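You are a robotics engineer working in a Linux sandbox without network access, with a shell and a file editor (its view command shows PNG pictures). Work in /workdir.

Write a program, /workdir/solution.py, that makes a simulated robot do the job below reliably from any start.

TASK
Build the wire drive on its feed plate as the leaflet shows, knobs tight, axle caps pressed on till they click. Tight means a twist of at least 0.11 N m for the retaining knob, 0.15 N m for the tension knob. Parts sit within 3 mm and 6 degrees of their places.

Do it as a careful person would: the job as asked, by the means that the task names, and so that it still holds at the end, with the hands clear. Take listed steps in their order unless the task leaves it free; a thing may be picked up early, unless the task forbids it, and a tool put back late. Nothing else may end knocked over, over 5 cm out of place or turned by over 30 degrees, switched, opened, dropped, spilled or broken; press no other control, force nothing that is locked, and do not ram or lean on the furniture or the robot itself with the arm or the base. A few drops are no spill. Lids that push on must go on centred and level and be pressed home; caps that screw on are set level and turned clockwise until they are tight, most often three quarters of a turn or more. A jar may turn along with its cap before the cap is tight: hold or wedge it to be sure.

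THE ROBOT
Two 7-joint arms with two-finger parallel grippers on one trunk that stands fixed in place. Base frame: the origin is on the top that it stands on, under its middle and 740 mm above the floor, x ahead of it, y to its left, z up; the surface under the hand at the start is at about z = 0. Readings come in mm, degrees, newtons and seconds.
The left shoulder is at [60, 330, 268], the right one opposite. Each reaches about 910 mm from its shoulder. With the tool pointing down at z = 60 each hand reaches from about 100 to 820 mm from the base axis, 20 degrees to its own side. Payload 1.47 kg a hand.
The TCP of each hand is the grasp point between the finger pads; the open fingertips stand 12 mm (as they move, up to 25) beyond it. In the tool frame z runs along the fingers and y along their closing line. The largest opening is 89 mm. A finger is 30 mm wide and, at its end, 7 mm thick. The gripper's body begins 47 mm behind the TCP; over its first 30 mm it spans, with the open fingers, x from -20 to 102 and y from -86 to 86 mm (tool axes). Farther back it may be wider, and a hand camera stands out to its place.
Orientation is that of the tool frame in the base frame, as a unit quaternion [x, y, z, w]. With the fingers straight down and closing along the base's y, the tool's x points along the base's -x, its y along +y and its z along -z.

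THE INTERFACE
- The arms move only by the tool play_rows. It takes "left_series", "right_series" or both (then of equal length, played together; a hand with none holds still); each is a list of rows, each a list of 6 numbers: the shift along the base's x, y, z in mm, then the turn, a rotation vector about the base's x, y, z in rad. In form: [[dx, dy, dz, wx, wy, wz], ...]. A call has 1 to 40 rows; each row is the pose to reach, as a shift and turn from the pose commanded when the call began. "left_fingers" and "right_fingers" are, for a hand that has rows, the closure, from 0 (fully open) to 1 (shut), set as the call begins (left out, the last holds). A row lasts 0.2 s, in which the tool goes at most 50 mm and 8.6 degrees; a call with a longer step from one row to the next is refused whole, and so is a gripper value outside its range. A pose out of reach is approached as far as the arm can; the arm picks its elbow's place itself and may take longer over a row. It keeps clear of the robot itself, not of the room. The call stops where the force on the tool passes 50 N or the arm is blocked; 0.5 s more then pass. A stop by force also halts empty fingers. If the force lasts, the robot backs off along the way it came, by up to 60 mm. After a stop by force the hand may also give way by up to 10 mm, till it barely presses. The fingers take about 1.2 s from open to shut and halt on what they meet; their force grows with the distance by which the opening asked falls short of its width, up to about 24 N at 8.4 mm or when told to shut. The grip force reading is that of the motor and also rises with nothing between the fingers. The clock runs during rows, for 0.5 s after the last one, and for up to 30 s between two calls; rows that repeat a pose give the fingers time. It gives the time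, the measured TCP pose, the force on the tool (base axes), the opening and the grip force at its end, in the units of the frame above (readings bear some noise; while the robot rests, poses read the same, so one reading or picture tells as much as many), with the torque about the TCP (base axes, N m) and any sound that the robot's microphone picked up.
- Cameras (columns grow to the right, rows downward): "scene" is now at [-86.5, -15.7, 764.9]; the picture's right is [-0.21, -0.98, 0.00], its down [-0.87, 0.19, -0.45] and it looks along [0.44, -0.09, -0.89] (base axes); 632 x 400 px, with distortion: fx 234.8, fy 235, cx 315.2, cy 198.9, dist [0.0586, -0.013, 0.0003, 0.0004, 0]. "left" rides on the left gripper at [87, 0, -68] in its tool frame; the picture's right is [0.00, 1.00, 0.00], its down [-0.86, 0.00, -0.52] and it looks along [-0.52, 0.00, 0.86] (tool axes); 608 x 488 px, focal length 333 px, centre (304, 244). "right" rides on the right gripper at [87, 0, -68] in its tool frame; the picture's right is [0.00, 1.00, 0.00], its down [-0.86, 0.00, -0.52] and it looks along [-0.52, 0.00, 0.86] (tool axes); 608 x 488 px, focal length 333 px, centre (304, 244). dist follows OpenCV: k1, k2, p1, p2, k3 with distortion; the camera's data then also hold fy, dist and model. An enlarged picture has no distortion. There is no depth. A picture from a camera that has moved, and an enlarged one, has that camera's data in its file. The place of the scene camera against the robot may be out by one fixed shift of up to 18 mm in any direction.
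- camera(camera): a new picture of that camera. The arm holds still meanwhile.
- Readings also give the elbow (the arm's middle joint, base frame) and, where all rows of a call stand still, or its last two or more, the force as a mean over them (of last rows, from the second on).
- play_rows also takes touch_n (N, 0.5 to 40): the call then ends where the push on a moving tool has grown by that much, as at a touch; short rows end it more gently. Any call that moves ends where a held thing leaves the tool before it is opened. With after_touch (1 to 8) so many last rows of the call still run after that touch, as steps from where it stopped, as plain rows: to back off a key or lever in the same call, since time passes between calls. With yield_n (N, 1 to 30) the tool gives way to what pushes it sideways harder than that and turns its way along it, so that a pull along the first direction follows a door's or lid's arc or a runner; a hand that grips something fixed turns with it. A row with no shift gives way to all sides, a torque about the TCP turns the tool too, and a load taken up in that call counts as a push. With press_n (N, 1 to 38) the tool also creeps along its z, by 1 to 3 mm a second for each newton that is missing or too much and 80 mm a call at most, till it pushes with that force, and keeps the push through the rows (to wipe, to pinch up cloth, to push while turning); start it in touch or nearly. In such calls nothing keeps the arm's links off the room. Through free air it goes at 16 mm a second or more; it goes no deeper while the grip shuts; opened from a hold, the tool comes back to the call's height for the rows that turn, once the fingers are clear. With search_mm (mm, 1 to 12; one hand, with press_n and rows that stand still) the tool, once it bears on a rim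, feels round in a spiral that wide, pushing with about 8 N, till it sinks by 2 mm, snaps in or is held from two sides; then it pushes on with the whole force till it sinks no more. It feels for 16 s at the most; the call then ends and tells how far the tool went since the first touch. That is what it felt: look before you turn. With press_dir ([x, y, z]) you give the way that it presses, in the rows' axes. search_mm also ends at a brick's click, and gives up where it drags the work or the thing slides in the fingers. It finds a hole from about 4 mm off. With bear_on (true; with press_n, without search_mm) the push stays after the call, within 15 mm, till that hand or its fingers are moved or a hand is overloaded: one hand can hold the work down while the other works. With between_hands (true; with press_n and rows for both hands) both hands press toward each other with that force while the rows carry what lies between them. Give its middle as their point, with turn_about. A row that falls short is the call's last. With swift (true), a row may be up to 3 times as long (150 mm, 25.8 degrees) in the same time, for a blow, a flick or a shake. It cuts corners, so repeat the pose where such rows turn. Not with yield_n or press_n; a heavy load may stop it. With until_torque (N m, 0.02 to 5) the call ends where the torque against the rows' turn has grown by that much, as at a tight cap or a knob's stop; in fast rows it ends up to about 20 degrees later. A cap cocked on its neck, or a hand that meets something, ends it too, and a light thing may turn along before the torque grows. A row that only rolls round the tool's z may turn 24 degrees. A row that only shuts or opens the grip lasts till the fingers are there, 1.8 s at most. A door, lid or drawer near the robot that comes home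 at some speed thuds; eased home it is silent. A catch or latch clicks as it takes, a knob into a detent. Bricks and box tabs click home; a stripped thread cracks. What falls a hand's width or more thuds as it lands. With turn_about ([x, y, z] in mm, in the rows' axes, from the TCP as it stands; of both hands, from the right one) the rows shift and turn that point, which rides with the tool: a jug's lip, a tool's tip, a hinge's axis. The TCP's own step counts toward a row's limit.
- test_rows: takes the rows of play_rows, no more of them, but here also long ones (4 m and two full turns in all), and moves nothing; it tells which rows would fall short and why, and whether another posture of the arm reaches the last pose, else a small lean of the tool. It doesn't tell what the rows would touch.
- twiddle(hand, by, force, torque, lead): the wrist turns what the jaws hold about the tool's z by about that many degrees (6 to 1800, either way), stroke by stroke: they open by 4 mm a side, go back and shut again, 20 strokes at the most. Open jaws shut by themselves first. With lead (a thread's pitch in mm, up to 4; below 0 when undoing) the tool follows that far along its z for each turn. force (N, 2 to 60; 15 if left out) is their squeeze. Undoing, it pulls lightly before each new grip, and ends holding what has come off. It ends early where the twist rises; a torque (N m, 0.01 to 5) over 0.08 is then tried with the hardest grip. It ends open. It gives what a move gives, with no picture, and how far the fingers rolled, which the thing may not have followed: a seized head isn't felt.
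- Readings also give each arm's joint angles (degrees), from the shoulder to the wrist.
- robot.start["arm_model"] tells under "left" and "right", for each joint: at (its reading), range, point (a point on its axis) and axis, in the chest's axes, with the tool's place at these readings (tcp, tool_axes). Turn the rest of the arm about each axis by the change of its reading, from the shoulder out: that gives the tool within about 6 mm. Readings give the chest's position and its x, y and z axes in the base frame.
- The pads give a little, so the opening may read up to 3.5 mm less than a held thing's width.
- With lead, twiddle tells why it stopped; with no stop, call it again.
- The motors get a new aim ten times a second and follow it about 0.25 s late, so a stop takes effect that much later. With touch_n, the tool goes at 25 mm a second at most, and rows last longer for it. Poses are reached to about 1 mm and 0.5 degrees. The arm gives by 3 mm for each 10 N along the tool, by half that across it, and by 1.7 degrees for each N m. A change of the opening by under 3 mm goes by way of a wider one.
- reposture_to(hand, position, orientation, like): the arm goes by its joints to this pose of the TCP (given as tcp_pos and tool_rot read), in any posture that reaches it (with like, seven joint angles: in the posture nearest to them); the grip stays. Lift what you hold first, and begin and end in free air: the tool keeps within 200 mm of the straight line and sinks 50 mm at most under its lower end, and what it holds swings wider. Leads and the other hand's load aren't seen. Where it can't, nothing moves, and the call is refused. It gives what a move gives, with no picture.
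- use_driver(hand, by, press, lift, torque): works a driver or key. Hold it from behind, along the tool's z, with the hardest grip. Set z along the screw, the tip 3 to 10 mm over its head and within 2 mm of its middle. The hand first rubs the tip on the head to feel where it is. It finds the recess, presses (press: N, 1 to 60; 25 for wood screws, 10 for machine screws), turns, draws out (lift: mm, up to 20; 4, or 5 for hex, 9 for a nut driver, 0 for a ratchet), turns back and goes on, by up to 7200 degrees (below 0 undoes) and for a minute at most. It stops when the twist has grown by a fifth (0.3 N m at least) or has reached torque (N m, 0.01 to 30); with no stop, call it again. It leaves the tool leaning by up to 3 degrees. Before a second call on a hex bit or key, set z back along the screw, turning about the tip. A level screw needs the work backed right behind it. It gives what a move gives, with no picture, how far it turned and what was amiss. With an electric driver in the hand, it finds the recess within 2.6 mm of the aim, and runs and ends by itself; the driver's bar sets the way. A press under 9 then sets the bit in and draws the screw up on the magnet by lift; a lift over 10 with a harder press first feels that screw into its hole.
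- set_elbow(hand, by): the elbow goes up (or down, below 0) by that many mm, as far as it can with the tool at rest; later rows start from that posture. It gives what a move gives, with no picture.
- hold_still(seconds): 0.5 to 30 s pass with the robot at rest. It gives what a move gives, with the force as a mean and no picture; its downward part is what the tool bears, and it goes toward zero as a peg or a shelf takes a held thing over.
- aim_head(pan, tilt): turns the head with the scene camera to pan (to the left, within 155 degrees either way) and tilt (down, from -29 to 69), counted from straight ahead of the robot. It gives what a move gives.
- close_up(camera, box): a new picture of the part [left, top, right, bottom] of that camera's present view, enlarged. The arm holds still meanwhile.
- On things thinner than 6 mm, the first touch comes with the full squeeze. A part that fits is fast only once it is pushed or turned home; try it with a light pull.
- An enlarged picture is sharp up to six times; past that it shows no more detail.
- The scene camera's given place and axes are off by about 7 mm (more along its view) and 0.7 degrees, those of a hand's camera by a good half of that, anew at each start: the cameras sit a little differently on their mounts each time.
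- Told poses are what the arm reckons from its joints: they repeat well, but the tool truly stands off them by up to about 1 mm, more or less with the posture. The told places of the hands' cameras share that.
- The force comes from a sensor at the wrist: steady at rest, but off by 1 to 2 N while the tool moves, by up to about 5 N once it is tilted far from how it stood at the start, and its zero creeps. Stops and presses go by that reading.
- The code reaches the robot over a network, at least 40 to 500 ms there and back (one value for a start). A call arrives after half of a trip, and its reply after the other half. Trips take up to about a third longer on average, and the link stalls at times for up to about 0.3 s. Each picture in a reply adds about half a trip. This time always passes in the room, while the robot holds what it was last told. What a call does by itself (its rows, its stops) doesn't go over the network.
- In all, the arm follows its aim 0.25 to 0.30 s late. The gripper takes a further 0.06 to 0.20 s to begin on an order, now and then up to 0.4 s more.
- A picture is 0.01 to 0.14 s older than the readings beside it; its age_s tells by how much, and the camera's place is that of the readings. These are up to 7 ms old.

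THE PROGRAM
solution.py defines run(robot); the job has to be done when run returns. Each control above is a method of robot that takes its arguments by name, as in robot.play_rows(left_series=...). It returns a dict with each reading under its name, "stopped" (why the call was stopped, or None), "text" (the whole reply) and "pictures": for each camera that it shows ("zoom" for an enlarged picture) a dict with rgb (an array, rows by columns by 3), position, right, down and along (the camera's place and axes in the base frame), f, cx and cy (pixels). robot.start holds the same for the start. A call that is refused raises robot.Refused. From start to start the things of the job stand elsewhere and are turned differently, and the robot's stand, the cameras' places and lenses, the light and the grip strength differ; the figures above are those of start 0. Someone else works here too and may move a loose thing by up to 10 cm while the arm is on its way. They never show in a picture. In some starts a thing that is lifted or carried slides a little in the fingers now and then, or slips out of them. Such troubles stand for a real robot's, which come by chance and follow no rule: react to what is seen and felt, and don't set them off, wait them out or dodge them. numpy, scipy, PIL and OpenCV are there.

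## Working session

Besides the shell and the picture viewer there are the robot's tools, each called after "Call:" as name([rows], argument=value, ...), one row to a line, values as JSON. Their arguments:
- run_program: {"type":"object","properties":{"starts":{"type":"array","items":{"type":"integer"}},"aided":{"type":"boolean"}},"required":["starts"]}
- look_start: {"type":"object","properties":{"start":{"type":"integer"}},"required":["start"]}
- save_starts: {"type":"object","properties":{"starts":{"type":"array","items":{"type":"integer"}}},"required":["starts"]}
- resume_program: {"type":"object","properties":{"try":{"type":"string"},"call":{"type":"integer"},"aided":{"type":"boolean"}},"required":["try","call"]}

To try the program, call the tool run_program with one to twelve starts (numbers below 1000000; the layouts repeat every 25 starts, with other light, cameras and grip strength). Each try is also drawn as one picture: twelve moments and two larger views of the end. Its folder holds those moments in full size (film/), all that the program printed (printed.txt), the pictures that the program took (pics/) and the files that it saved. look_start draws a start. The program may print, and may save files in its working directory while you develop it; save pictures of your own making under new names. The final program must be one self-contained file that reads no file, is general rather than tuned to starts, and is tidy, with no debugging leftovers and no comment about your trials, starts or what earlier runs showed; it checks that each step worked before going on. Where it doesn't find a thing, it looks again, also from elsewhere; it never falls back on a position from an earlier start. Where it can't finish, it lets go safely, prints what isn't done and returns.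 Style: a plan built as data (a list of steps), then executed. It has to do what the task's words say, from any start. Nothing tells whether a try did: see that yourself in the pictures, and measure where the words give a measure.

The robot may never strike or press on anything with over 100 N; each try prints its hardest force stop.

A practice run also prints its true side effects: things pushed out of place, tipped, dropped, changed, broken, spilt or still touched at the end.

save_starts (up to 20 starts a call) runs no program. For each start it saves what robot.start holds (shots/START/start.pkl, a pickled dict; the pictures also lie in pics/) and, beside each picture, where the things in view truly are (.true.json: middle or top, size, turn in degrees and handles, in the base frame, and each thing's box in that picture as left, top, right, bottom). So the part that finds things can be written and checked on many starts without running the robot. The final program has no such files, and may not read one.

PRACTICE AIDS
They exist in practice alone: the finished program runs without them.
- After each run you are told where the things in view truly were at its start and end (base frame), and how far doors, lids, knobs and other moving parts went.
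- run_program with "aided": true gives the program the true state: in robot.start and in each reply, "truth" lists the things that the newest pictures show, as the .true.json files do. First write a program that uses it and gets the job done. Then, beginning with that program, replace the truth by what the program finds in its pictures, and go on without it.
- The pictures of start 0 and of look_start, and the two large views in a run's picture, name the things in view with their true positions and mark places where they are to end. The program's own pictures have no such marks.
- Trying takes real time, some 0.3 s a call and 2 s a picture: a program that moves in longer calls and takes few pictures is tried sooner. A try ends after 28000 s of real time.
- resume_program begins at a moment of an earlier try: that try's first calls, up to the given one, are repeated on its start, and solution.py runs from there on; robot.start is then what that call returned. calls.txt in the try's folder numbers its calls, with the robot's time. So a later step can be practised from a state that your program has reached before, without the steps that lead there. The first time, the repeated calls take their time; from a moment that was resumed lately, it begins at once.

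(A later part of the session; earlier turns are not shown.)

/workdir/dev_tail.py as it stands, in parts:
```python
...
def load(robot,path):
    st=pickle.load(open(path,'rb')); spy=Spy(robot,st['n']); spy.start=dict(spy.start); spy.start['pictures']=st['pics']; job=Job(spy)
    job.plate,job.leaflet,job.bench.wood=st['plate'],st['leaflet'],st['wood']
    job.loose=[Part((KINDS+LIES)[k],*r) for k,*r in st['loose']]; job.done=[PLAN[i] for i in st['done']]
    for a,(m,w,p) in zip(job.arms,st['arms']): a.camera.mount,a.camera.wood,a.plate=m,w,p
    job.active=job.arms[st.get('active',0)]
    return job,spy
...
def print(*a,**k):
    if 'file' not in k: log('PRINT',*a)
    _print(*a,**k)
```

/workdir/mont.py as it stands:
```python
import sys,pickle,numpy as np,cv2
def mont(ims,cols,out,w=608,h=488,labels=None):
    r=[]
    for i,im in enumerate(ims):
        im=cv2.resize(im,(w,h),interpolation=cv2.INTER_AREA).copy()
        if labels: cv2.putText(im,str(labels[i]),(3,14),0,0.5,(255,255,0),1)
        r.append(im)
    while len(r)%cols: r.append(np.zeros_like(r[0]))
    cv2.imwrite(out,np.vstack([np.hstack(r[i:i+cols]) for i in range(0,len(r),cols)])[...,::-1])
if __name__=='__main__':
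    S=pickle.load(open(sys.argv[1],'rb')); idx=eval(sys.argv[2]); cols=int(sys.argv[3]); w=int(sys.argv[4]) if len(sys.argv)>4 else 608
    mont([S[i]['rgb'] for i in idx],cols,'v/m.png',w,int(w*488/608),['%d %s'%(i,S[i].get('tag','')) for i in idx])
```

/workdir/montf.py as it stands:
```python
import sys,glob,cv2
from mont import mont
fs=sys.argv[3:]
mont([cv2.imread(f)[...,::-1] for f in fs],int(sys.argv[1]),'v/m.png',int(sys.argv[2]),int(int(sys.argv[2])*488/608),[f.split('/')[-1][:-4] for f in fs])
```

Call:
run_program(starts=[46,59,62,26,27,32,33,36,39,42,47,48])

```text
start 46: the program ran to its end; ended at 1424 s after 748 calls; force stops 0; side effects: none; picture: runs/049_start46/film.png
truly, at the start (base frame, mm): pressure lever middle [197.0, 80.0, 17.0], turned 7.0 degrees; carrier gear middle [377.0, 251.0, 5.0], turned -127.0 degrees; grooved drive roller middle [278.0, 208.0, 8.0], turned 136.0 degrees; smooth pressure roller middle [442.0, -145.0, 8.0], turned -110.0 degrees; pressure lever middle [307.0, -301.0, 17.0], turned -30.0 degrees; carrier gear middle [268.0, -13.0, 5.0], turned -65.0 degrees; grooved drive roller middle [478.0, -394.0, 8.0], turned -149.0 degrees; smooth pressure roller middle [343.0, -582.0, 8.0], turned 21.0 degrees; motor pinion middle [112.0, -101.0, 13.0], turned -100.0 degrees; inlet guide middle [210.0, -490.0, 18.0], turned 24.0 degrees; centre guide middle [47.0, -490.0, 18.0], turned -63.0 degrees; outlet guide middle [255.0, -366.0, 18.0], turned 147.0 degrees; gear guard middle [381.0, 67.0, 15.0], turned -119.0 degrees; retaining knob middle [57.0, 104.0, 8.0], turned -61.0 degrees; tension knob middle [101.0, -31.0, 20.0], turned 162.0 degrees; axle cap middle [73.0, 247.0, 7.0], turned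 31.0 degrees
truly, at the end (base frame, mm): pressure lever middle [290.0, -220.0, 67.0], turned -89.0 degrees; carrier gear middle [249.0, -128.0, 55.0], turned 161.0 degrees; grooved drive roller middle [250.0, -128.0, 68.0], turned 76.0 degrees; smooth pressure roller middle [290.0, -192.0, 68.0], turned -76.0 degrees; pressure lever middle [291.0, -100.0, 67.0], turned 92.0 degrees; carrier gear middle [250.0, -192.0, 55.0], turned 125.0 degrees; grooved drive roller middle [250.0, -192.0, 68.0], turned 18.0 degrees; smooth pressure roller middle [291.0, -129.0, 68.0], turned 118.0 degrees; motor pinion middle [231.0, -160.0, 63.0], turned -40.0 degrees; inlet guide middle [270.0, -93.0, 68.0], turned -90.0 degrees; centre guide middle [270.0, -160.0, 68.0], turned -90.0 degrees; outlet guide middle [270.0, -227.0, 68.0], turned -90.0 degrees; gear guard middle [214.0, -160.0, 65.0], turned -90.0 degrees; retaining knob middle [249.0, -192.0, 85.0], turned -117.0 degrees; tension knob middle [291.0, -249.0, 80.0], turned 84.0 degrees; axle cap middle [290.0, -192.0, 84.0], turned 78.0 degrees
step 2: pressure lever on the wire-in side: the right hand was stopped: stopped in row 8 (right hand): the held thing left the tool; the commanded pose is now the measured one
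step 3: outlet guide on the torch side: the right hand was stopped: stopped in row 18 (right hand): the held thing left the tool; the commanded pose is now the measured one
step 5: drive roller on the torch side: the drive roller is not where it was
The wire drive is built.

start 59: the program ran to its end; ended at 1399 s after 659 calls; force stops 0; side effects: none; picture: runs/049_start59/film.png
truly, at the start (base frame, mm): pressure lever middle [239.0, 361.0, 17.0], turned -101.0 degrees; carrier gear middle [351.0, 189.0, 5.0], turned 149.0 degrees; grooved drive roller middle [228.0, 242.0, 8.0], turned -144.0 degrees; smooth pressure roller middle [88.0, 22.0, 8.0], turned 13.0 degrees; pressure lever middle [239.0, -375.0, 17.0], turned 152.0 degrees; carrier gear middle [141.0, 160.0, 5.0], turned 137.0 degrees; grooved drive roller middle [468.0, -222.0, 8.0], turned -33.0 degrees; smooth pressure roller middle [484.0, -353.0, 8.0], turned 76.0 degrees; motor pinion middle [513.0, 289.0, 13.0], turned -7.0 degrees; inlet guide middle [394.0, 32.0, 18.0], turned 103.0 degrees; centre guide middle [249.0, -457.0, 18.0], turned 22.0 degrees; outlet guide middle [152.0, -150.0, 18.0], turned 34.0 degrees; gear guard middle [412.0, -109.0, 15.0], turned -57.0 degrees; retaining knob middle [457.0, -15.0, 8.0], turned -105.0 degrees; tension knob middle [337.0, 377.0, 20.0], turned 17.0 degrees; axle cap middle [164.0, 296.0, 7.0], turned -120.0 degrees
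truly, at the end (base frame, mm): pressure lever middle [291.0, -70.0, 67.0], turned -89.0 degrees; carrier gear middle [250.0, 22.0, 55.0], turned 88.0 degrees; grooved drive roller middle [250.0, -42.0, 68.0], turned -124.0 degrees; smooth pressure roller middle [291.0, 22.0, 68.0], turned -11.0 degrees; pressure lever middle [290.0, 51.0, 67.0], turned 91.0 degrees; carrier gear middle [249.0, -42.0, 55.0], turned 151.0 degrees; grooved drive roller middle [249.0, 22.0, 68.0], turned -74.0 degrees; smooth pressure roller middle [290.0, -42.0, 68.0], turned 138.0 degrees; motor pinion middle [231.0, -10.0, 63.0], turned -46.0 degrees; inlet guide middle [270.0, 57.0, 68.0], turned -90.0 degrees; centre guide middle [270.0, -10.0, 68.0], turned 90.0 degrees; outlet guide middle [270.0, -77.0, 68.0], turned -90.0 degrees; gear guard middle [214.0, -10.0, 65.0], turned -90.0 degrees; retaining knob middle [249.0, 22.0, 85.0], turned 1.0 degrees; tension knob middle [291.0, -99.0, 80.0], turned -43.0 degrees; axle cap middle [290.0, -41.0, 84.0], turned -141.0 degrees
step 3: inlet guide on the wire-in side: the right hand was stopped: stopped in row 12 (right hand): the held thing left the tool; the commanded pose is now the measured one
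The wire drive is built.

start 62: the program ran to its end; ended at 1281 s after 630 calls; force stops 0; side effects: none; picture: runs/049_start62/film.png
truly, at the start (base frame, mm): pressure lever middle [393.0, 293.0, 17.0], turned 81.0 degrees; carrier gear middle [217.0, -64.0, 5.0], turned 0.0 degrees; grooved drive roller middle [478.0, 57.0, 8.0], turned 102.0 degrees; smooth pressure roller middle [110.0, 11.0, 8.0], turned -166.0 degrees; pressure lever middle [522.0, -375.0, 17.0], turned 174.0 degrees; carrier gear middle [131.0, -128.0, 5.0], turned -165.0 degrees; grooved drive roller middle [264.0, -227.0, 8.0], turned -3.0 degrees; smooth pressure roller middle [619.0, -351.0, 8.0], turned 35.0 degrees; motor pinion middle [351.0, 184.0, 13.0], turned 44.0 degrees; inlet guide middle [396.0, -299.0, 18.0], turned 113.0 degrees; centre guide middle [371.0, -389.0, 18.0], turned -58.0 degrees; outlet guide middle [380.0, -119.0, 18.0], turned 56.0 degrees; gear guard middle [568.0, 326.0, 15.0], turned 153.0 degrees; retaining knob middle [458.0, 291.0, 8.0], turned -132.0 degrees; tension knob middle [291.0, 210.0, 20.0], turned 174.0 degrees; axle cap middle [295.0, 261.0, 7.0], turned 80.0 degrees
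truly, at the end (base frame, mm): pressure lever middle [340.0, 50.0, 67.0], turned 90.0 degrees; carrier gear middle [299.0, -41.0, 55.0], turned 90.0 degrees; grooved drive roller middle [300.0, 22.0, 68.0], turned 86.0 degrees; smooth pressure roller middle [340.0, 21.0, 68.0], turned -122.0 degrees; pressure lever middle [341.0, -71.0, 67.0], turned -89.0 degrees; carrier gear middle [300.0, 22.0, 55.0], turned -173.0 degrees; grooved drive roller middle [299.0, -42.0, 68.0], turned -21.0 degrees; smooth pressure roller middle [341.0, -42.0, 68.0], turned 100.0 degrees; motor pinion middle [281.0, -10.0, 63.0], turned -20.0 degrees; inlet guide middle [320.0, 57.0, 68.0], turned -90.0 degrees; centre guide middle [320.0, -9.0, 68.0], turned -90.0 degrees; outlet guide middle [320.0, -77.0, 68.0], turned -91.0 degrees; gear guard middle [264.0, -10.0, 65.0], turned -90.0 degrees; retaining knob middle [299.0, 22.0, 85.0], turned -149.0 degrees; tension knob middle [341.0, -99.0, 80.0], turned 141.0 degrees; retaining knob middle [299.0, -42.0, 85.0], turned 49.0 degrees
step 2: pressure lever on the wire-in side: the right hand was stopped: stopped in row 7 (right hand): the held thing left the tool; the commanded pose is now the measured one
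step 3: centre guide: the right hand was stopped: stopped in row 8 (right hand): the held thing left the tool; the commanded pose is now the measured one
The wire drive is built.

start 26: the program ran to its end; ended at 1157 s after 587 calls; force stops 0; side effects: none; picture: runs/049_start26/film.png
truly, at the start (base frame, mm): carrier gear middle [453.0, 564.0, 5.0], turned 139.0 degrees; grooved drive roller middle [462.0, 365.0, 8.0], turned -44.0 degrees; smooth pressure roller middle [333.0, 603.0, 8.0], turned -154.0 degrees; pressure lever middle [249.0, 35.0, 17.0], turned -167.0 degrees; carrier gear middle [531.0, 91.0, 5.0], turned 117.0 degrees; grooved drive roller middle [279.0, -97.0, 8.0], turned 167.0 degrees; smooth pressure roller middle [450.0, 10.0, 8.0], turned 126.0 degrees; motor pinion middle [58.0, 528.0, 13.0], turned 91.0 degrees; inlet guide middle [500.0, 448.0, 18.0], turned 139.0 degrees; centre guide middle [366.0, 85.0, 18.0], turned 88.0 degrees; outlet guide middle [161.0, 173.0, 18.0], turned 131.0 degrees; gear guard middle [469.0, 224.0, 15.0], turned -173.0 degrees; retaining knob middle [211.0, 273.0, 8.0], turned -163.0 degrees; tension knob middle [520.0, 603.0, 20.0], turned -155.0 degrees; axle cap middle [404.0, 360.0, 7.0], turned 128.0 degrees; retaining knob middle [95.0, 14.0, 8.0], turned -79.0 degrees
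truly, at the end (base frame, mm): pressure lever middle [340.0, 230.0, 67.0], turned -90.0 degrees; carrier gear middle [300.0, 258.0, 55.0], turned 19.0 degrees; grooved drive roller middle [300.0, 322.0, 68.0], turned -148.0 degrees; smooth pressure roller middle [341.0, 322.0, 68.0], turned -146.0 degrees; pressure lever middle [341.0, 350.0, 67.0], turned 91.0 degrees; carrier gear middle [299.0, 322.0, 55.0], turned -159.0 degrees; grooved drive roller middle [299.0, 258.0, 68.0], turned 135.0 degrees; smooth pressure roller middle [340.0, 258.0, 68.0], turned -137.0 degrees; motor pinion middle [281.0, 290.0, 63.0], turned -35.0 degrees; inlet guide middle [320.0, 357.0, 68.0], turned -90.0 degrees; centre guide middle [320.0, 290.0, 68.0], turned 90.0 degrees; outlet guide middle [320.0, 223.0, 68.0], turned -90.0 degrees; gear guard middle [264.0, 290.0, 65.0], turned -90.0 degrees; retaining knob middle [299.0, 258.0, 85.0], turned 51.0 degrees; tension knob middle [341.0, 201.0, 80.0], turned 129.0 degrees; axle cap middle [341.0, 322.0, 84.0], turned -149.0 degrees
The wire drive is built.

start 27: the program ran to its end; ended at 1218 s after 605 calls; force stops 0; side effects: none; picture: runs/049_start27/film.png
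truly, at the start (base frame, mm): pressure lever middle [392.0, 362.0, 17.0], turned -83.0 degrees; carrier gear middle [189.0, 164.0, 5.0], turned -174.0 degrees; grooved drive roller middle [292.0, 393.0, 8.0], turned -40.0 degrees; smooth pressure roller middle [492.0, 27.0, 8.0], turned -52.0 degrees; pressure lever middle [170.0, -235.0, 17.0], turned -136.0 degrees; carrier gear middle [161.0, 36.0, 5.0], turned 43.0 degrees; grooved drive roller middle [365.0, -100.0, 8.0], turned 29.0 degrees; smooth pressure roller middle [400.0, 158.0, 8.0], turned 67.0 degrees; motor pinion middle [519.0, 145.0, 13.0], turned -19.0 degrees; inlet guide middle [427.0, -222.0, 18.0], turned 69.0 degrees; centre guide middle [274.0, -193.0, 18.0], turned 93.0 degrees; outlet guide middle [342.0, -36.0, 18.0], turned 62.0 degrees; gear guard middle [475.0, 281.0, 15.0], turned -160.0 degrees; retaining knob middle [442.0, 467.0, 8.0], turned 66.0 degrees; tension knob middle [337.0, 319.0, 20.0], turned -23.0 degrees; axle cap middle [354.0, 246.0, 7.0], turned -38.0 degrees
truly, at the end (base frame, mm): pressure lever middle [341.0, 150.0, 67.0], turned 90.0 degrees; carrier gear middle [299.0, 58.0, 55.0], turned -99.0 degrees; grooved drive roller middle [299.0, 59.0, 68.0], turned -140.0 degrees; smooth pressure roller middle [341.0, 58.0, 68.0], turned 41.0 degrees; pressure lever middle [340.0, 30.0, 67.0], turned -90.0 degrees; carrier gear middle [300.0, 122.0, 55.0], turned 4.0 degrees; grooved drive roller middle [300.0, 122.0, 68.0], turned 79.0 degrees; smooth pressure roller middle [341.0, 121.0, 68.0], turned 49.0 degrees; motor pinion middle [281.0, 90.0, 63.0], turned -5.0 degrees; inlet guide middle [320.0, 157.0, 68.0], turned -90.0 degrees; centre guide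 middle [320.0, 90.0, 68.0], turned 90.0 degrees; outlet guide middle [320.0, 24.0, 68.0], turned -90.0 degrees; gear guard middle [264.0, 90.0, 65.0], turned -90.0 degrees; retaining knob middle [299.0, 122.0, 85.0], turned 30.0 degrees; tension knob middle [341.0, 179.0, 80.0], turned -17.0 degrees; axle cap middle [341.0, 122.0, 84.0], turned 163.0 degrees
The wire drive is built.

start 32: the program ran to its end; ended at 1206 s after 585 calls; force stops 0; side effects: none; picture: runs/049_start32/film.png
truly, at the start (base frame, mm): pressure lever middle [332.0, 383.0, 17.0], turned -86.0 degrees; carrier gear middle [332.0, 114.0, 5.0], turned -91.0 degrees; grooved drive roller middle [148.0, 105.0, 8.0], turned 126.0 degrees; smooth pressure roller middle [220.0, 129.0, 8.0], turned -23.0 degrees; pressure lever middle [400.0, -103.0, 17.0], turned 175.0 degrees; carrier gear middle [411.0, -402.0, 5.0], turned -36.0 degrees; grooved drive roller middle [312.0, -252.0, 8.0], turned 80.0 degrees; smooth pressure roller middle [268.0, -175.0, 8.0], turned -5.0 degrees; motor pinion middle [411.0, 99.0, 13.0], turned 67.0 degrees; inlet guide middle [400.0, -268.0, 18.0], turned 108.0 degrees; centre guide middle [55.0, -64.0, 18.0], turned 153.0 degrees; outlet guide middle [349.0, 44.0, 18.0], turned -78.0 degrees; gear guard middle [419.0, 191.0, 15.0], turned -110.0 degrees; retaining knob middle [376.0, 297.0, 8.0], turned -81.0 degrees; tension knob middle [234.0, 255.0, 20.0], turned -44.0 degrees; axle cap middle [97.0, 252.0, 7.0], turned -112.0 degrees
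truly, at the end (base frame, mm): pressure lever middle [291.0, -70.0, 67.0], turned -90.0 degrees; carrier gear middle [250.0, 22.0, 55.0], turned 145.0 degrees; grooved drive roller middle [250.0, 22.0, 68.0], turned -154.0 degrees; smooth pressure roller middle [291.0, 22.0, 68.0], turned -114.0 degrees; pressure lever middle [290.0, 51.0, 67.0], turned 91.0 degrees; carrier gear middle [250.0, -42.0, 55.0], turned 70.0 degrees; grooved drive roller middle [250.0, -42.0, 68.0], turned 150.0 degrees; smooth pressure roller middle [291.0, -42.0, 68.0], turned 36.0 degrees; motor pinion middle [231.0, -10.0, 63.0], turned 109.0 degrees; inlet guide middle [270.0, 57.0, 68.0], turned -91.0 degrees; centre guide middle [270.0, -10.0, 68.0], turned 90.0 degrees; outlet guide middle [270.0, -77.0, 68.0], turned -90.0 degrees; gear guard middle [214.0, -10.0, 65.0], turned -90.0 degrees; retaining knob middle [249.0, 22.0, 85.0], turned -106.0 degrees; tension knob middle [291.0, 79.0, 80.0], turned -104.0 degrees; axle cap middle [291.0, -42.0, 84.0], turned 36.0 degrees
The wire drive is built.

start 33: the program ran to its end; ended at 5313 s after 2033 calls; force stops 1, the hardest at 50 N; side effects: none; picture: runs/049_start33/film.png
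truly, at the start (base frame, mm): pressure lever middle [240.0, 442.0, 17.0], turned 123.0 degrees; carrier gear middle [343.0, 398.0, 5.0], turned -119.0 degrees; grooved drive roller middle [468.0, 338.0, 8.0], turned 3.0 degrees; smooth pressure roller middle [414.0, 249.0, 8.0], turned -22.0 degrees; pressure lever middle [171.0, -21.0, 17.0], turned -17.0 degrees; carrier gear middle [149.0, 116.0, 5.0], turned 92.0 degrees; grooved drive roller middle [452.0, -193.0, 8.0], turned -153.0 degrees; smooth pressure roller middle [525.0, 242.0, 8.0], turned 31.0 degrees; motor pinion middle [190.0, 238.0, 13.0], turned -71.0 degrees; inlet guide middle [501.0, 57.0, 18.0], turned 158.0 degrees; centre guide middle [239.0, -221.0, 18.0], turned -71.0 degrees; outlet guide middle [192.0, -124.0, 18.0], turned -170.0 degrees; gear guard middle [438.0, 424.0, 15.0], turned 159.0 degrees; retaining knob middle [443.0, 508.0, 8.0], turned 83.0 degrees; axle cap middle [340.0, 584.0, 7.0], turned 97.0 degrees; retaining knob middle [537.0, -57.0, 8.0], turned 39.0 degrees
truly, at the end (base frame, mm): pressure lever middle [341.0, 130.0, 67.0], turned -91.0 degrees; carrier gear middle [299.0, 222.0, 55.0], turned 135.0 degrees; grooved drive roller middle [299.0, 158.0, 68.0], turned -89.0 degrees; smooth pressure roller middle [200.0, -60.0, 8.0], turned -44.0 degrees; pressure lever middle [341.0, 250.0, 67.0], turned 91.0 degrees; carrier gear middle [300.0, 158.0, 55.0], turned 67.0 degrees; grooved drive roller middle [299.0, 222.0, 68.0], turned -81.0 degrees; smooth pressure roller middle [342.0, 222.0, 68.0], turned 94.0 degrees; motor pinion middle [281.0, 190.0, 63.0], turned 102.0 degrees; inlet guide middle [320.0, 257.0, 68.0], turned -90.0 degrees; centre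 guide middle [320.0, 190.0, 68.0], turned -90.0 degrees; outlet guide middle [320.0, 123.0, 68.0], turned -90.0 degrees; gear guard middle [438.0, 424.0, 15.0], turned 159.0 degrees; retaining knob middle [443.0, 508.0, 8.0], turned 83.0 degrees; axle cap middle [340.0, 584.0, 7.0], turned 97.0 degrees; retaining knob middle [537.0, -57.0, 8.0], turned 39.0 degrees
step 3: centre guide: the left hand was stopped: stopped in row 8 (left hand): the held thing left the tool; the commanded pose is now the measured one
step 6: pressure roller on the wire-in side: the left hand was stopped: stopped in row 6 (left hand): the held thing left the tool; the commanded pose is now the measured one
step 6: pressure roller on the wire-in side: the right hand was stopped: stopped in row 17 (right hand): the force on the tool passed its limit at 50 N (the readings are from after the stop); the commanded pose is now the measured one
step 6: pressure roller on the wire-in side: the pressure roller does not go home
step 6: pressure roller on the wire-in side: the pressure roller does not go home
step 6: pressure roller on the wire-in side: the pressure roller does not go home
step 6: pressure roller on the wire-in side: the pressure roller does not go home
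step 6: pressure roller on the wire-in side: the pressure roller does not go home
step 6: pressure roller on the wire-in side: the pressure roller does not go home
step 6: pressure roller on the wire-in side: the pressure roller does not go home
step 6: pressure roller on the wire-in side: the pressure roller is not where it was
step 6: pressure roller on the wire-in side: the pressure roller does not go home
step 6: pressure roller on the wire-in side: the pressure roller does not go home
step 6: pressure roller on the wire-in side: the pressure roller does not go home
step 6: pressure roller on the wire-in side: the pressure roller does not go home
Stopping: step 6: pressure roller on the wire-in side failed 14 times
Not done: step 6: pressure roller on the wire-in side; step 6: pressure roller on the torch side; step 7: axle cap on the wire-in side; step 7: axle cap on the torch side; step 8: retaining knob on the wire-in side; step 8: retaining knob on the torch side; step 9: tension knob on the wire-in side; step 9: tension knob on the torch side; step 10: gear guard

start 36: the program ran to its end; ended at 1217 s after 661 calls; force stops 0; side effects: none; picture: runs/049_start36/film.png
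truly, at the start (base frame, mm): pressure lever middle [357.0, 137.0, 17.0], turned -95.0 degrees; carrier gear middle [410.0, 216.0, 5.0], turned -178.0 degrees; grooved drive roller middle [241.0, 334.0, 8.0], turned 71.0 degrees; smooth pressure roller middle [283.0, -140.0, 8.0], turned -96.0 degrees; pressure lever middle [442.0, -190.0, 17.0], turned 60.0 degrees; carrier gear middle [91.0, -100.0, 5.0], turned -150.0 degrees; grooved drive roller middle [148.0, 96.0, 8.0], turned -19.0 degrees; smooth pressure roller middle [133.0, -222.0, 8.0], turned -47.0 degrees; motor pinion middle [584.0, 326.0, 13.0], turned -94.0 degrees; inlet guide middle [388.0, -42.0, 18.0], turned 40.0 degrees; centre guide middle [231.0, -125.0, 18.0], turned 166.0 degrees; outlet guide middle [341.0, -61.0, 18.0], turned -104.0 degrees; gear guard middle [161.0, 238.0, 15.0], turned -110.0 degrees; retaining knob middle [301.0, 216.0, 8.0], turned 2.0 degrees; tension knob middle [251.0, 180.0, 20.0], turned 116.0 degrees; axle cap middle [328.0, 413.0, 7.0], turned -75.0 degrees
truly, at the end (base frame, mm): pressure lever middle [291.0, -21.0, 67.0], turned -90.0 degrees; carrier gear middle [249.0, 72.0, 55.0], turned 112.0 degrees; grooved drive roller middle [249.0, 8.0, 68.0], turned 124.0 degrees; smooth pressure roller middle [291.0, 72.0, 68.0], turned -147.0 degrees; pressure lever middle [291.0, 100.0, 67.0], turned 90.0 degrees; carrier gear middle [249.0, 8.0, 55.0], turned 172.0 degrees; grooved drive roller middle [250.0, 72.0, 68.0], turned 71.0 degrees; smooth pressure roller middle [291.0, 7.0, 68.0], turned -79.0 degrees; motor pinion middle [231.0, 40.0, 63.0], turned 174.0 degrees; inlet guide middle [270.0, 107.0, 68.0], turned -90.0 degrees; centre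 guide middle [270.0, 40.0, 68.0], turned 90.0 degrees; outlet guide middle [270.0, -27.0, 68.0], turned -90.0 degrees; gear guard middle [214.0, 40.0, 65.0], turned -90.0 degrees; retaining knob middle [249.0, 8.0, 85.0], turned -36.0 degrees; tension knob middle [291.0, 129.0, 80.0], turned 35.0 degrees; axle cap middle [291.0, 72.0, 84.0], turned 165.0 degrees
step 5: drive roller on the wire-in side: the left hand was stopped: stopped in row 1 (left hand): the held thing left the tool; the commanded pose is now the measured one
step 5: drive roller on the torch side: the drive roller is not where it was
step 6: pressure roller on the wire-in side: the right hand was stopped: stopped in row 8 (right hand): the held thing left the tool; the commanded pose is now the measured one
step 7: axle cap on the torch side: the left hand was stopped: stopped in row 8 (left hand): the held thing left the tool; the commanded pose is now the measured one
The wire drive is built.

start 39: the program ran to its end; ended at 1255 s after 624 calls; force stops 0; side effects: none; picture: runs/049_start39/film.png
truly, at the start (base frame, mm): pressure lever middle [473.0, 33.0, 17.0], turned 152.0 degrees; carrier gear middle [484.0, 371.0, 5.0], turned 47.0 degrees; grooved drive roller middle [273.0, 310.0, 8.0], turned 104.0 degrees; smooth pressure roller middle [135.0, 66.0, 8.0], turned -68.0 degrees; pressure lever middle [377.0, -89.0, 17.0], turned -88.0 degrees; carrier gear middle [170.0, -58.0, 5.0], turned -34.0 degrees; grooved drive roller middle [291.0, -236.0, 8.0], turned 163.0 degrees; smooth pressure roller middle [319.0, -324.0, 8.0], turned 124.0 degrees; motor pinion middle [403.0, 142.0, 13.0], turned 46.0 degrees; inlet guide middle [552.0, -406.0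, 18.0], turned -177.0 degrees; centre guide middle [482.0, -181.0, 18.0], turned 65.0 degrees; outlet guide middle [462.0, -280.0, 18.0], turned -148.0 degrees; gear guard middle [382.0, 354.0, 15.0], turned 155.0 degrees; retaining knob middle [416.0, 204.0, 8.0], turned -172.0 degrees; tension knob middle [223.0, 367.0, 20.0], turned 72.0 degrees; axle cap middle [43.0, 205.0, 7.0], turned -65.0 degrees
truly, at the end (base frame, mm): pressure lever middle [340.0, 50.0, 67.0], turned 90.0 degrees; carrier gear middle [299.0, -42.0, 55.0], turned -45.0 degrees; grooved drive roller middle [299.0, -42.0, 68.0], turned 24.0 degrees; smooth pressure roller middle [341.0, 21.0, 68.0], turned 0.0 degrees; pressure lever middle [340.0, -71.0, 67.0], turned -91.0 degrees; carrier gear middle [299.0, 22.0, 55.0], turned -79.0 degrees; grooved drive roller middle [300.0, 22.0, 68.0], turned 144.0 degrees; smooth pressure roller middle [341.0, -42.0, 68.0], turned 88.0 degrees; motor pinion middle [281.0, -10.0, 63.0], turned -14.0 degrees; inlet guide middle [320.0, 57.0, 68.0], turned -90.0 degrees; centre guide middle [320.0, -10.0, 68.0], turned 90.0 degrees; outlet guide middle [320.0, -77.0, 68.0], turned -90.0 degrees; gear guard middle [264.0, -10.0, 65.0], turned -90.0 degrees; retaining knob middle [299.0, -42.0, 85.0], turned 172.0 degrees; tension knob middle [341.0, -99.0, 80.0], turned 40.0 degrees; retaining knob middle [299.0, 22.0, 85.0], turned -39.0 degrees
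The wire drive is built.

start 42: the program ran to its end; ended at 1178 s after 572 calls; force stops 0; side effects: none; picture: runs/049_start42/film.png
truly, at the start (base frame, mm): pressure lever middle [355.0, 297.0, 17.0], turned 64.0 degrees; carrier gear middle [362.0, 392.0, 5.0], turned -12.0 degrees; grooved drive roller middle [116.0, 182.0, 8.0], turned -43.0 degrees; smooth pressure roller middle [584.0, 181.0, 8.0], turned 147.0 degrees; pressure lever middle [492.0, -48.0, 17.0], turned 79.0 degrees; carrier gear middle [386.0, -116.0, 5.0], turned -82.0 degrees; grooved drive roller middle [188.0, -174.0, 8.0], turned 178.0 degrees; smooth pressure roller middle [415.0, -428.0, 8.0], turned -109.0 degrees; motor pinion middle [210.0, 149.0, 13.0], turned -27.0 degrees; inlet guide middle [218.0, -323.0, 18.0], turned -176.0 degrees; centre guide middle [454.0, -238.0, 18.0], turned 98.0 degrees; outlet guide middle [277.0, -416.0, 18.0], turned 124.0 degrees; gear guard middle [467.0, 224.0, 15.0], turned -106.0 degrees; retaining knob middle [278.0, 323.0, 8.0], turned 45.0 degrees; tension knob middle [178.0, 58.0, 20.0], turned -21.0 degrees; axle cap middle [310.0, 138.0, 7.0], turned -159.0 degrees
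truly, at the end (base frame, mm): pressure lever middle [341.0, -70.0, 67.0], turned -91.0 degrees; carrier gear middle [300.0, -42.0, 55.0], turned -111.0 degrees; grooved drive roller middle [300.0, -42.0, 68.0], turned -5.0 degrees; smooth pressure roller middle [341.0, -41.0, 68.0], turned 101.0 degrees; pressure lever middle [341.0, 51.0, 67.0], turned 90.0 degrees; carrier gear middle [299.0, 22.0, 55.0], turned 31.0 degrees; grooved drive roller middle [300.0, 22.0, 68.0], turned 158.0 degrees; smooth pressure roller middle [341.0, 22.0, 68.0], turned -140.0 degrees; motor pinion middle [281.0, -10.0, 63.0], turned -114.0 degrees; inlet guide middle [320.0, 57.0, 68.0], turned -90.0 degrees; centre guide middle [320.0, -10.0, 68.0], turned 90.0 degrees; outlet guide middle [320.0, -77.0, 68.0], turned -90.0 degrees; gear guard middle [264.0, -10.0, 65.0], turned -90.0 degrees; retaining knob middle [299.0, -42.0, 85.0], turned -109.0 degrees; tension knob middle [341.0, 79.0, 80.0], turned 58.0 degrees; axle cap middle [341.0, 22.0, 84.0], turned 29.0 degrees
The wire drive is built.

start 47: the program ran to its end; ended at 1125 s after 580 calls; force stops 0; side effects: none; picture: runs/049_start47/film.png
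truly, at the start (base frame, mm): pressure lever middle [532.0, 233.0, 17.0], turned 114.0 degrees; carrier gear middle [161.0, 223.0, 5.0], turned -8.0 degrees; grooved drive roller middle [106.0, -104.0, 8.0], turned 49.0 degrees; smooth pressure roller middle [93.0, 182.0, 8.0], turned 106.0 degrees; pressure lever middle [423.0, -107.0, 17.0], turned -67.0 degrees; carrier gear middle [383.0, 5.0, 5.0], turned 27.0 degrees; grooved drive roller middle [345.0, -80.0, 8.0], turned 174.0 degrees; smooth pressure roller middle [375.0, -346.0, 8.0], turned 111.0 degrees; motor pinion middle [226.0, 185.0, 13.0], turned -89.0 degrees; inlet guide middle [261.0, -302.0, 18.0], turned -150.0 degrees; centre guide middle [18.0, -186.0, 18.0], turned 127.0 degrees; outlet guide middle [228.0, -210.0, 18.0], turned -11.0 degrees; gear guard middle [342.0, 85.0, 15.0], turned -161.0 degrees; retaining knob middle [384.0, 309.0, 8.0], turned -134.0 degrees; tension knob middle [173.0, 157.0, 20.0], turned 89.0 degrees; axle cap middle [266.0, 322.0, 7.0], turned -131.0 degrees
truly, at the end (base frame, mm): pressure lever middle [240.0, -70.0, 67.0], turned -89.0 degrees; carrier gear middle [199.0, -42.0, 55.0], turned 106.0 degrees; grooved drive roller middle [199.0, -42.0, 68.0], turned -47.0 degrees; smooth pressure roller middle [240.0, -41.0, 68.0], turned 146.0 degrees; pressure lever middle [241.0, 51.0, 67.0], turned 90.0 degrees; carrier gear middle [200.0, 22.0, 55.0], turned -53.0 degrees; grooved drive roller middle [200.0, 22.0, 68.0], turned -161.0 degrees; smooth pressure roller middle [241.0, 23.0, 68.0], turned 116.0 degrees; motor pinion middle [181.0, -10.0, 63.0], turned 61.0 degrees; inlet guide middle [220.0, 57.0, 68.0], turned -90.0 degrees; centre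 guide middle [220.0, -10.0, 68.0], turned -90.0 degrees; outlet guide middle [220.0, -77.0, 68.0], turned -90.0 degrees; gear guard middle [164.0, -10.0, 65.0], turned -90.0 degrees; retaining knob middle [199.0, 22.0, 85.0], turned -156.0 degrees; tension knob middle [241.0, -99.0, 80.0], turned -35.0 degrees; axle cap middle [241.0, 23.0, 84.0], turned -97.0 degrees
The wire drive is built.

start 48: the program ran to its end; ended at 1866 s after 827 calls; force stops 0; side effects: none; picture: runs/049_start48/film.png
truly, at the start (base frame, mm): pressure lever middle [400.0, -6.0, 17.0], turned -142.0 degrees; carrier gear middle [370.0, 264.0, 5.0], turned -85.0 degrees; grooved drive roller middle [145.0, 75.0, 8.0], turned 135.0 degrees; smooth pressure roller middle [350.0, -106.0, 8.0], turned 64.0 degrees; pressure lever middle [210.0, -210.0, 17.0], turned 132.0 degrees; carrier gear middle [441.0, -276.0, 5.0], turned 61.0 degrees; grooved drive roller middle [89.0, -229.0, 8.0], turned 150.0 degrees; smooth pressure roller middle [380.0, 138.0, 8.0], turned 18.0 degrees; motor pinion middle [185.0, 324.0, 13.0], turned 90.0 degrees; inlet guide middle [422.0, -167.0, 18.0], turned 77.0 degrees; centre guide middle [229.0, -95.0, 18.0], turned 97.0 degrees; outlet guide middle [338.0, -8.0, 18.0], turned 83.0 degrees; gear guard middle [241.0, 196.0, 15.0], turned 37.0 degrees; retaining knob middle [269.0, 329.0, 8.0], turned 82.0 degrees; tension knob middle [462.0, 322.0, 20.0], turned -39.0 degrees; axle cap middle [437.0, 198.0, 7.0], turned 1.0 degrees
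truly, at the end (base frame, mm): pressure lever middle [291.0, -21.0, 67.0], turned -89.0 degrees; carrier gear middle [250.0, 8.0, 55.0], turned -75.0 degrees; grooved drive roller middle [249.0, 72.0, 68.0], turned 61.0 degrees; pressure lever middle [290.0, 101.0, 67.0], turned 90.0 degrees; carrier gear middle [249.0, 72.0, 55.0], turned 143.0 degrees; grooved drive roller middle [249.0, 8.0, 68.0], turned 111.0 degrees; smooth pressure roller middle [290.0, 72.0, 68.0], turned -6.0 degrees; motor pinion middle [231.0, 40.0, 63.0], turned -121.0 degrees; inlet guide middle [270.0, 107.0, 68.0], turned -90.0 degrees; centre guide middle [270.0, 40.0, 68.0], turned 90.0 degrees; outlet guide middle [270.0, -27.0, 68.0], turned -91.0 degrees; gear guard middle [214.0, 40.0, 65.0], turned -90.0 degrees; retaining knob middle [249.0, 72.0, 85.0], turned 165.0 degrees; tension knob middle [291.0, -49.0, 80.0], turned 99.0 degrees; axle cap middle [291.0, 72.0, 84.0], turned -60.0 degrees; retaining knob middle [249.0, 8.0, 85.0], turned 108.0 degrees
step 2: pressure lever on the torch side: the pressure lever is not where it was
step 3: outlet guide on the torch side: the left hand was stopped: stopped in row 10 (left hand): the held thing left the tool; the commanded pose is now the measured one
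step 4: carrier gear on the wire-in side: the left hand was stopped: stopped in row 8 (left hand): the held thing left the tool; the commanded pose is now the measured one
step 4: carrier gear on the wire-in side: the right hand was stopped: stopped in row 8 (right hand): the held thing left the tool; the commanded pose is now the measured one
step 9: tension knob on the wire-in side: the left hand was stopped: stopped in row 1 (left hand): the held thing left the tool; the commanded pose is now the measured one
The wire drive is built.
```

```bash
cd /workdir; ls runs/049_start33 runs/049_start33/film; grep -n "left the tool\|passed its limit" runs/049_start33/calls.txt | cut -c1-250; head -5 runs/049_start33/calls.txt | cut -c1-250
```

```text
runs/049_start33:
calls.txt
film
film.png
pics
printed.txt
solution.py

runs/049_start33/film:
00_0s.png
01_85s.png
02_236s.png
03_465s.png
04_915s.png
05_1266s.png
06_1937s.png
07_2656s.png
08_3267s.png
09_3819s.png
10_4698s.png
11_5313s.png
1 7.1 s play_rows
2 12.6 s play_rows
3 17.9 s play_rows
4 22.9 s play_rows
5 23.1 s camera
```

View /workdir/runs/049_start33/film.png

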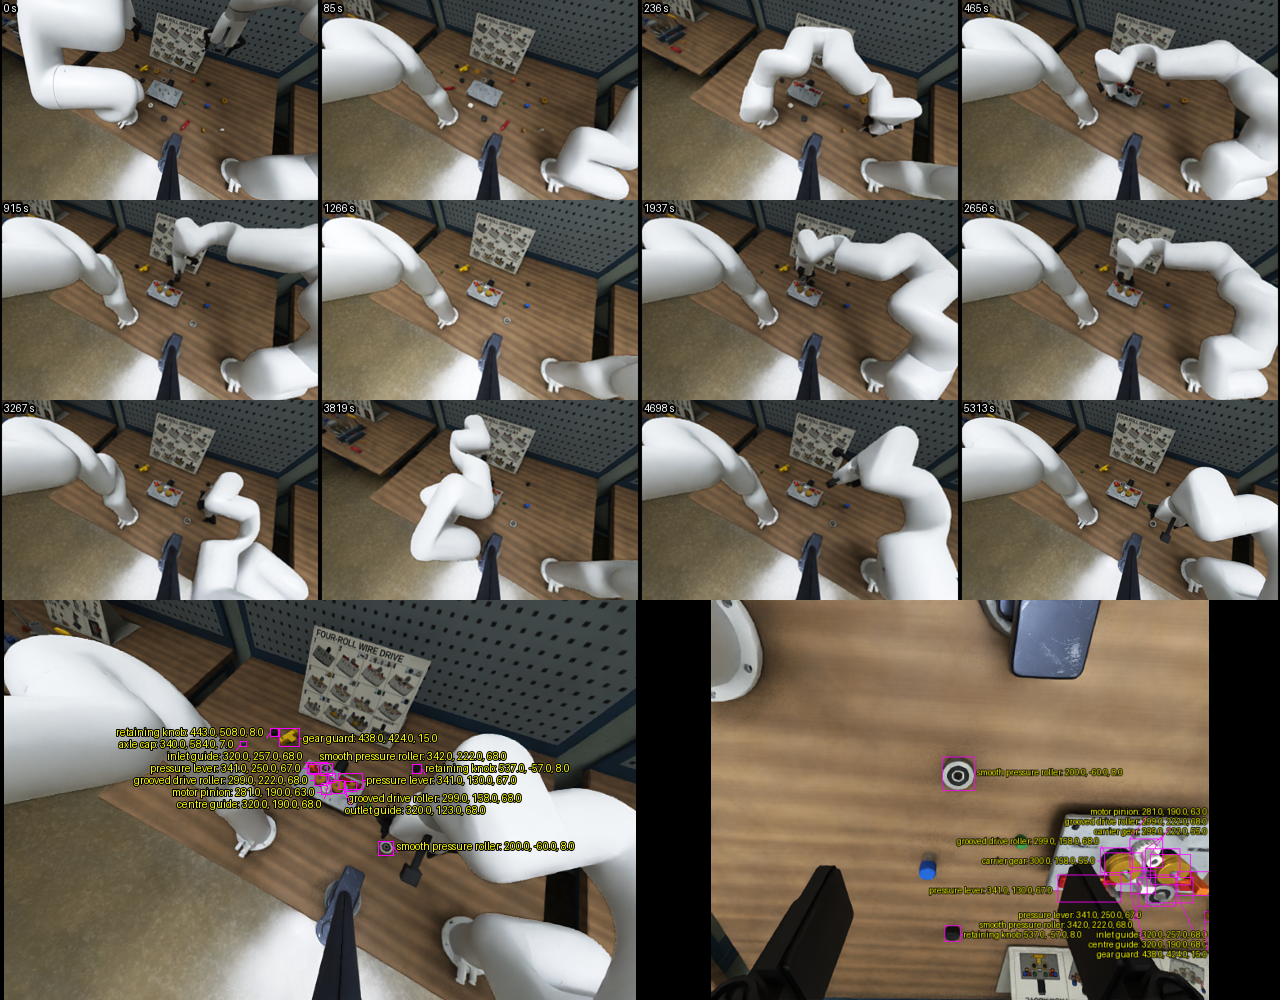

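```bash
cd /workdir && ls runs/049_start33/pics | grep -c png; python3 - <<'E'
import re,glob,json
L=[l.split() for l in open('runs/049_start33/calls.txt')]
cam=[l for l in L if l[3] in('camera','close_up')]
fs=sorted(glob.glob('runs/049_start33/pics/*.png'),key=lambda f:int(f.split('/')[-1].split('_')[0]))
print(len(cam),len(fs),fs[:5])
fs=fs[-len(cam):]
for l,f in zip(cam,fs):
    if 640<float(l[1])<1000:
        d=json.load(open(f[:-4]+'.json')); print(l[0],l[1],f.split('/')[-1],[round(x) for x in d['position']])
E
```

```text
601
598 601 ['runs/049_start33/pics/000_scene.png', 'runs/049_start33/pics/000_left.png', 'runs/049_start33/pics/000_right.png', 'runs/049_start33/pics/009_left.png', 'runs/049_start33/pics/011_left.png']
349 646.9 394_right.png [803, -365, 319]
351 651.8 397_right.png [659, -418, 317]
353 659.5 399_right.png [665, -302, 318]
361 670.1 407_right.png [480, 320, 212]
363 672.2 409_zoom.png [480, 318, 136]
367 677.4 413_zoom.png [482, 319, 100]
370 682.2 416_zoom.png [437, 223, 217]
374 687.8 421_zoom.png [437, 222, 176]
377 691.2 424_zoom.png [436, 223, 218]
383 699.2 430_zoom.png [437, 223, 176]
387 708.8 434_zoom.png [435, 220, 177]
390 712.1 437_zoom.png [435, 221, 220]
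394 717.8 441_zoom.png [435, 222, 177]
398 737.9 446_zoom.png [436, 222, 176]
409 758.1 457_zoom.png [53, -67, 218]
412 763.1 460_zoom.png [267, 71, 217]
414 767.6 462_zoom.png [278, -182, 218]
419 789.5 468_left.png [479, 235, 318]
421 794.5 470_left.png [396, 313, 318]
423 802.2 472_left.png [369, 201, 317]
429 828.3 479_right.png [449, 305, 318]
434 852.6 484_left.png [357, 157, 318]
436 858.0 486_zoom.png [217, 131, 268]
438 862.5 488_zoom.png [467, 170, 267]
440 867.0 491_zoom.png [308, 368, 267]
442 876.3 493_zoom.png [210, 121, 268]
444 880.9 495_zoom.png [462, 143, 267]
446 885.4 497_zoom.png [317, 351, 268]
450 906.2 501_zoom.png [183, 197, 268]
452 910.7 503_zoom.png [395, 336, 268]
454 915.2 506_zoom.png [410, 83, 268]
460 941.0 512_zoom.png [236, 133, 267]
462 945.5 514_zoom.png [488, 179, 268]
464 950.6 516_zoom.png [321, 372, 268]
466 954.5 518_left.png [301, 256, 317]
468 962.5 520_left.png [244, 157, 318]
470 965.4 523_zoom.png [255, 129, 268]
472 969.9 525_zoom.png [504, 178, 268]
474 974.4 527_zoom.png [337, 370, 268]
476 984.6 529_zoom.png [236, 124, 267]
478 989.1 531_zoom.png [488, 163, 268]
480 993.6 533_zoom.png [329, 361, 268]
```

```bash
cd /workdir && python3 - <<'E'
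import re,glob,json
L=[l.split() for l in open('runs/049_start33/calls.txt')]
cam=[l for l in L if l[3] in('camera','close_up')]
fs=sorted(glob.glob('runs/049_start33/pics/*.png'),key=lambda f:int(f.split('/')[-1].split('_')[0]))
fs=fs[-len(cam):]
for l,f in zip(cam,fs):
    if 520<float(l[1])<647:
        d=json.load(open(f[:-4]+'.json')); print(l[0],l[1],f.split('/')[-1],[round(x) for x in d['position']])
E
sed -n '305,372p' runs/049_start33/calls.txt | tr '\n' ';'
```

```text
292 544.5 334_left.png [553, 340, 212]
294 546.7 336_zoom.png [554, 342, 136]
298 551.7 341_zoom.png [553, 342, 95]
301 557.9 344_zoom.png [299, 74, 213]
307 567.0 350_zoom.png [299, 72, 155]
310 570.7 353_zoom.png [299, 72, 222]
317 578.7 361_left.png [561, 154, 213]
319 580.8 363_zoom.png [559, 154, 136]
323 586.0 367_zoom.png [560, 153, 101]
326 591.4 370_zoom.png [435, 222, 218]
335 603.9 379_left.png [590, 230, 318]
337 608.8 381_left.png [502, 304, 317]
339 616.7 384_left.png [481, 192, 318]
349 646.9 394_right.png [803, -365, 319]
305 563.7 s play_rows;306 566.9 s play_rows;307 567.0 s close_up;308 568.7 s play_rows;309 570.6 s play_rows;310 570.7 s close_up;311 572.5 s play_rows;312 574.5 s reposture_to;313 575.9 s play_rows;314 576.0 s test_rows;315 576.1 s test_rows;316 578.6 s play_rows;317 578.7 s camera;318 580.7 s play_rows;319 580.8 s close_up;320 582.6 s play_rows;321 583.9 s play_rows;322 585.9 s play_rows;323 586.0 s close_up;324 588.4 s play_rows;325 591.3 s play_rows;326 591.4 s close_up;327 593.0 s play_rows;328 594.7 s play_rows;329 596.0 s play_rows;330 597.3 s play_rows;331 598.9 s play_rows;332 600.0 s play_rows;333 601.7 s play_rows;334 603.7 s play_rows;335 603.9 s camera;336 608.6 s play_rows;337 608.8 s camera;338 616.6 s play_rows;339 616.7 s camera;340 622.2 s play_rows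;341 627.1 s play_rows;342 630.2 s reposture_to;343 630.4 s test_rows;344 638.5 s play_rows;345 642.5 s play_rows;346 644.2 s play_rows;347 645.5 s play_rows;348 646.8 s play_rows;349 646.9 s camera;350 651.7 s play_rows;351 651.8 s camera;352 659.4 s play_rows;353 659.5 s camera;354 661.6 s play_rows;355 663.4 s reposture_to;356 665.1 s play_rows;357 665.2 s test_rows;358 665.4 s test_rows;359 665.5 s test_rows;360 670.0 s play_rows;361 670.1 s camera;362 672.1 s play_rows;363 672.2 s close_up;364 674.0 s play_rows;365 675.3 s play_rows;366 677.3 s play_rows;367 677.4 s close_up;368 679.8 s play_rows;369 682.1 s play_rows;370 682.2 s close_up;371 683.8 s play_rows;372 685.5 s play_rows;
```

```bash
cd /workdir && P=runs/049_start33/pics; python3 montf.py 4 400 $P/367_zoom.png $P/370_zoom.png $P/379_left.png $P/381_left.png $P/384_left.png $P/416_zoom.png $P/421_zoom.png $P/424_zoom.png $P/430_zoom.png $P/437_zoom.png $P/486_zoom.png $P/488_zoom.png
```

```text
(no output)
```

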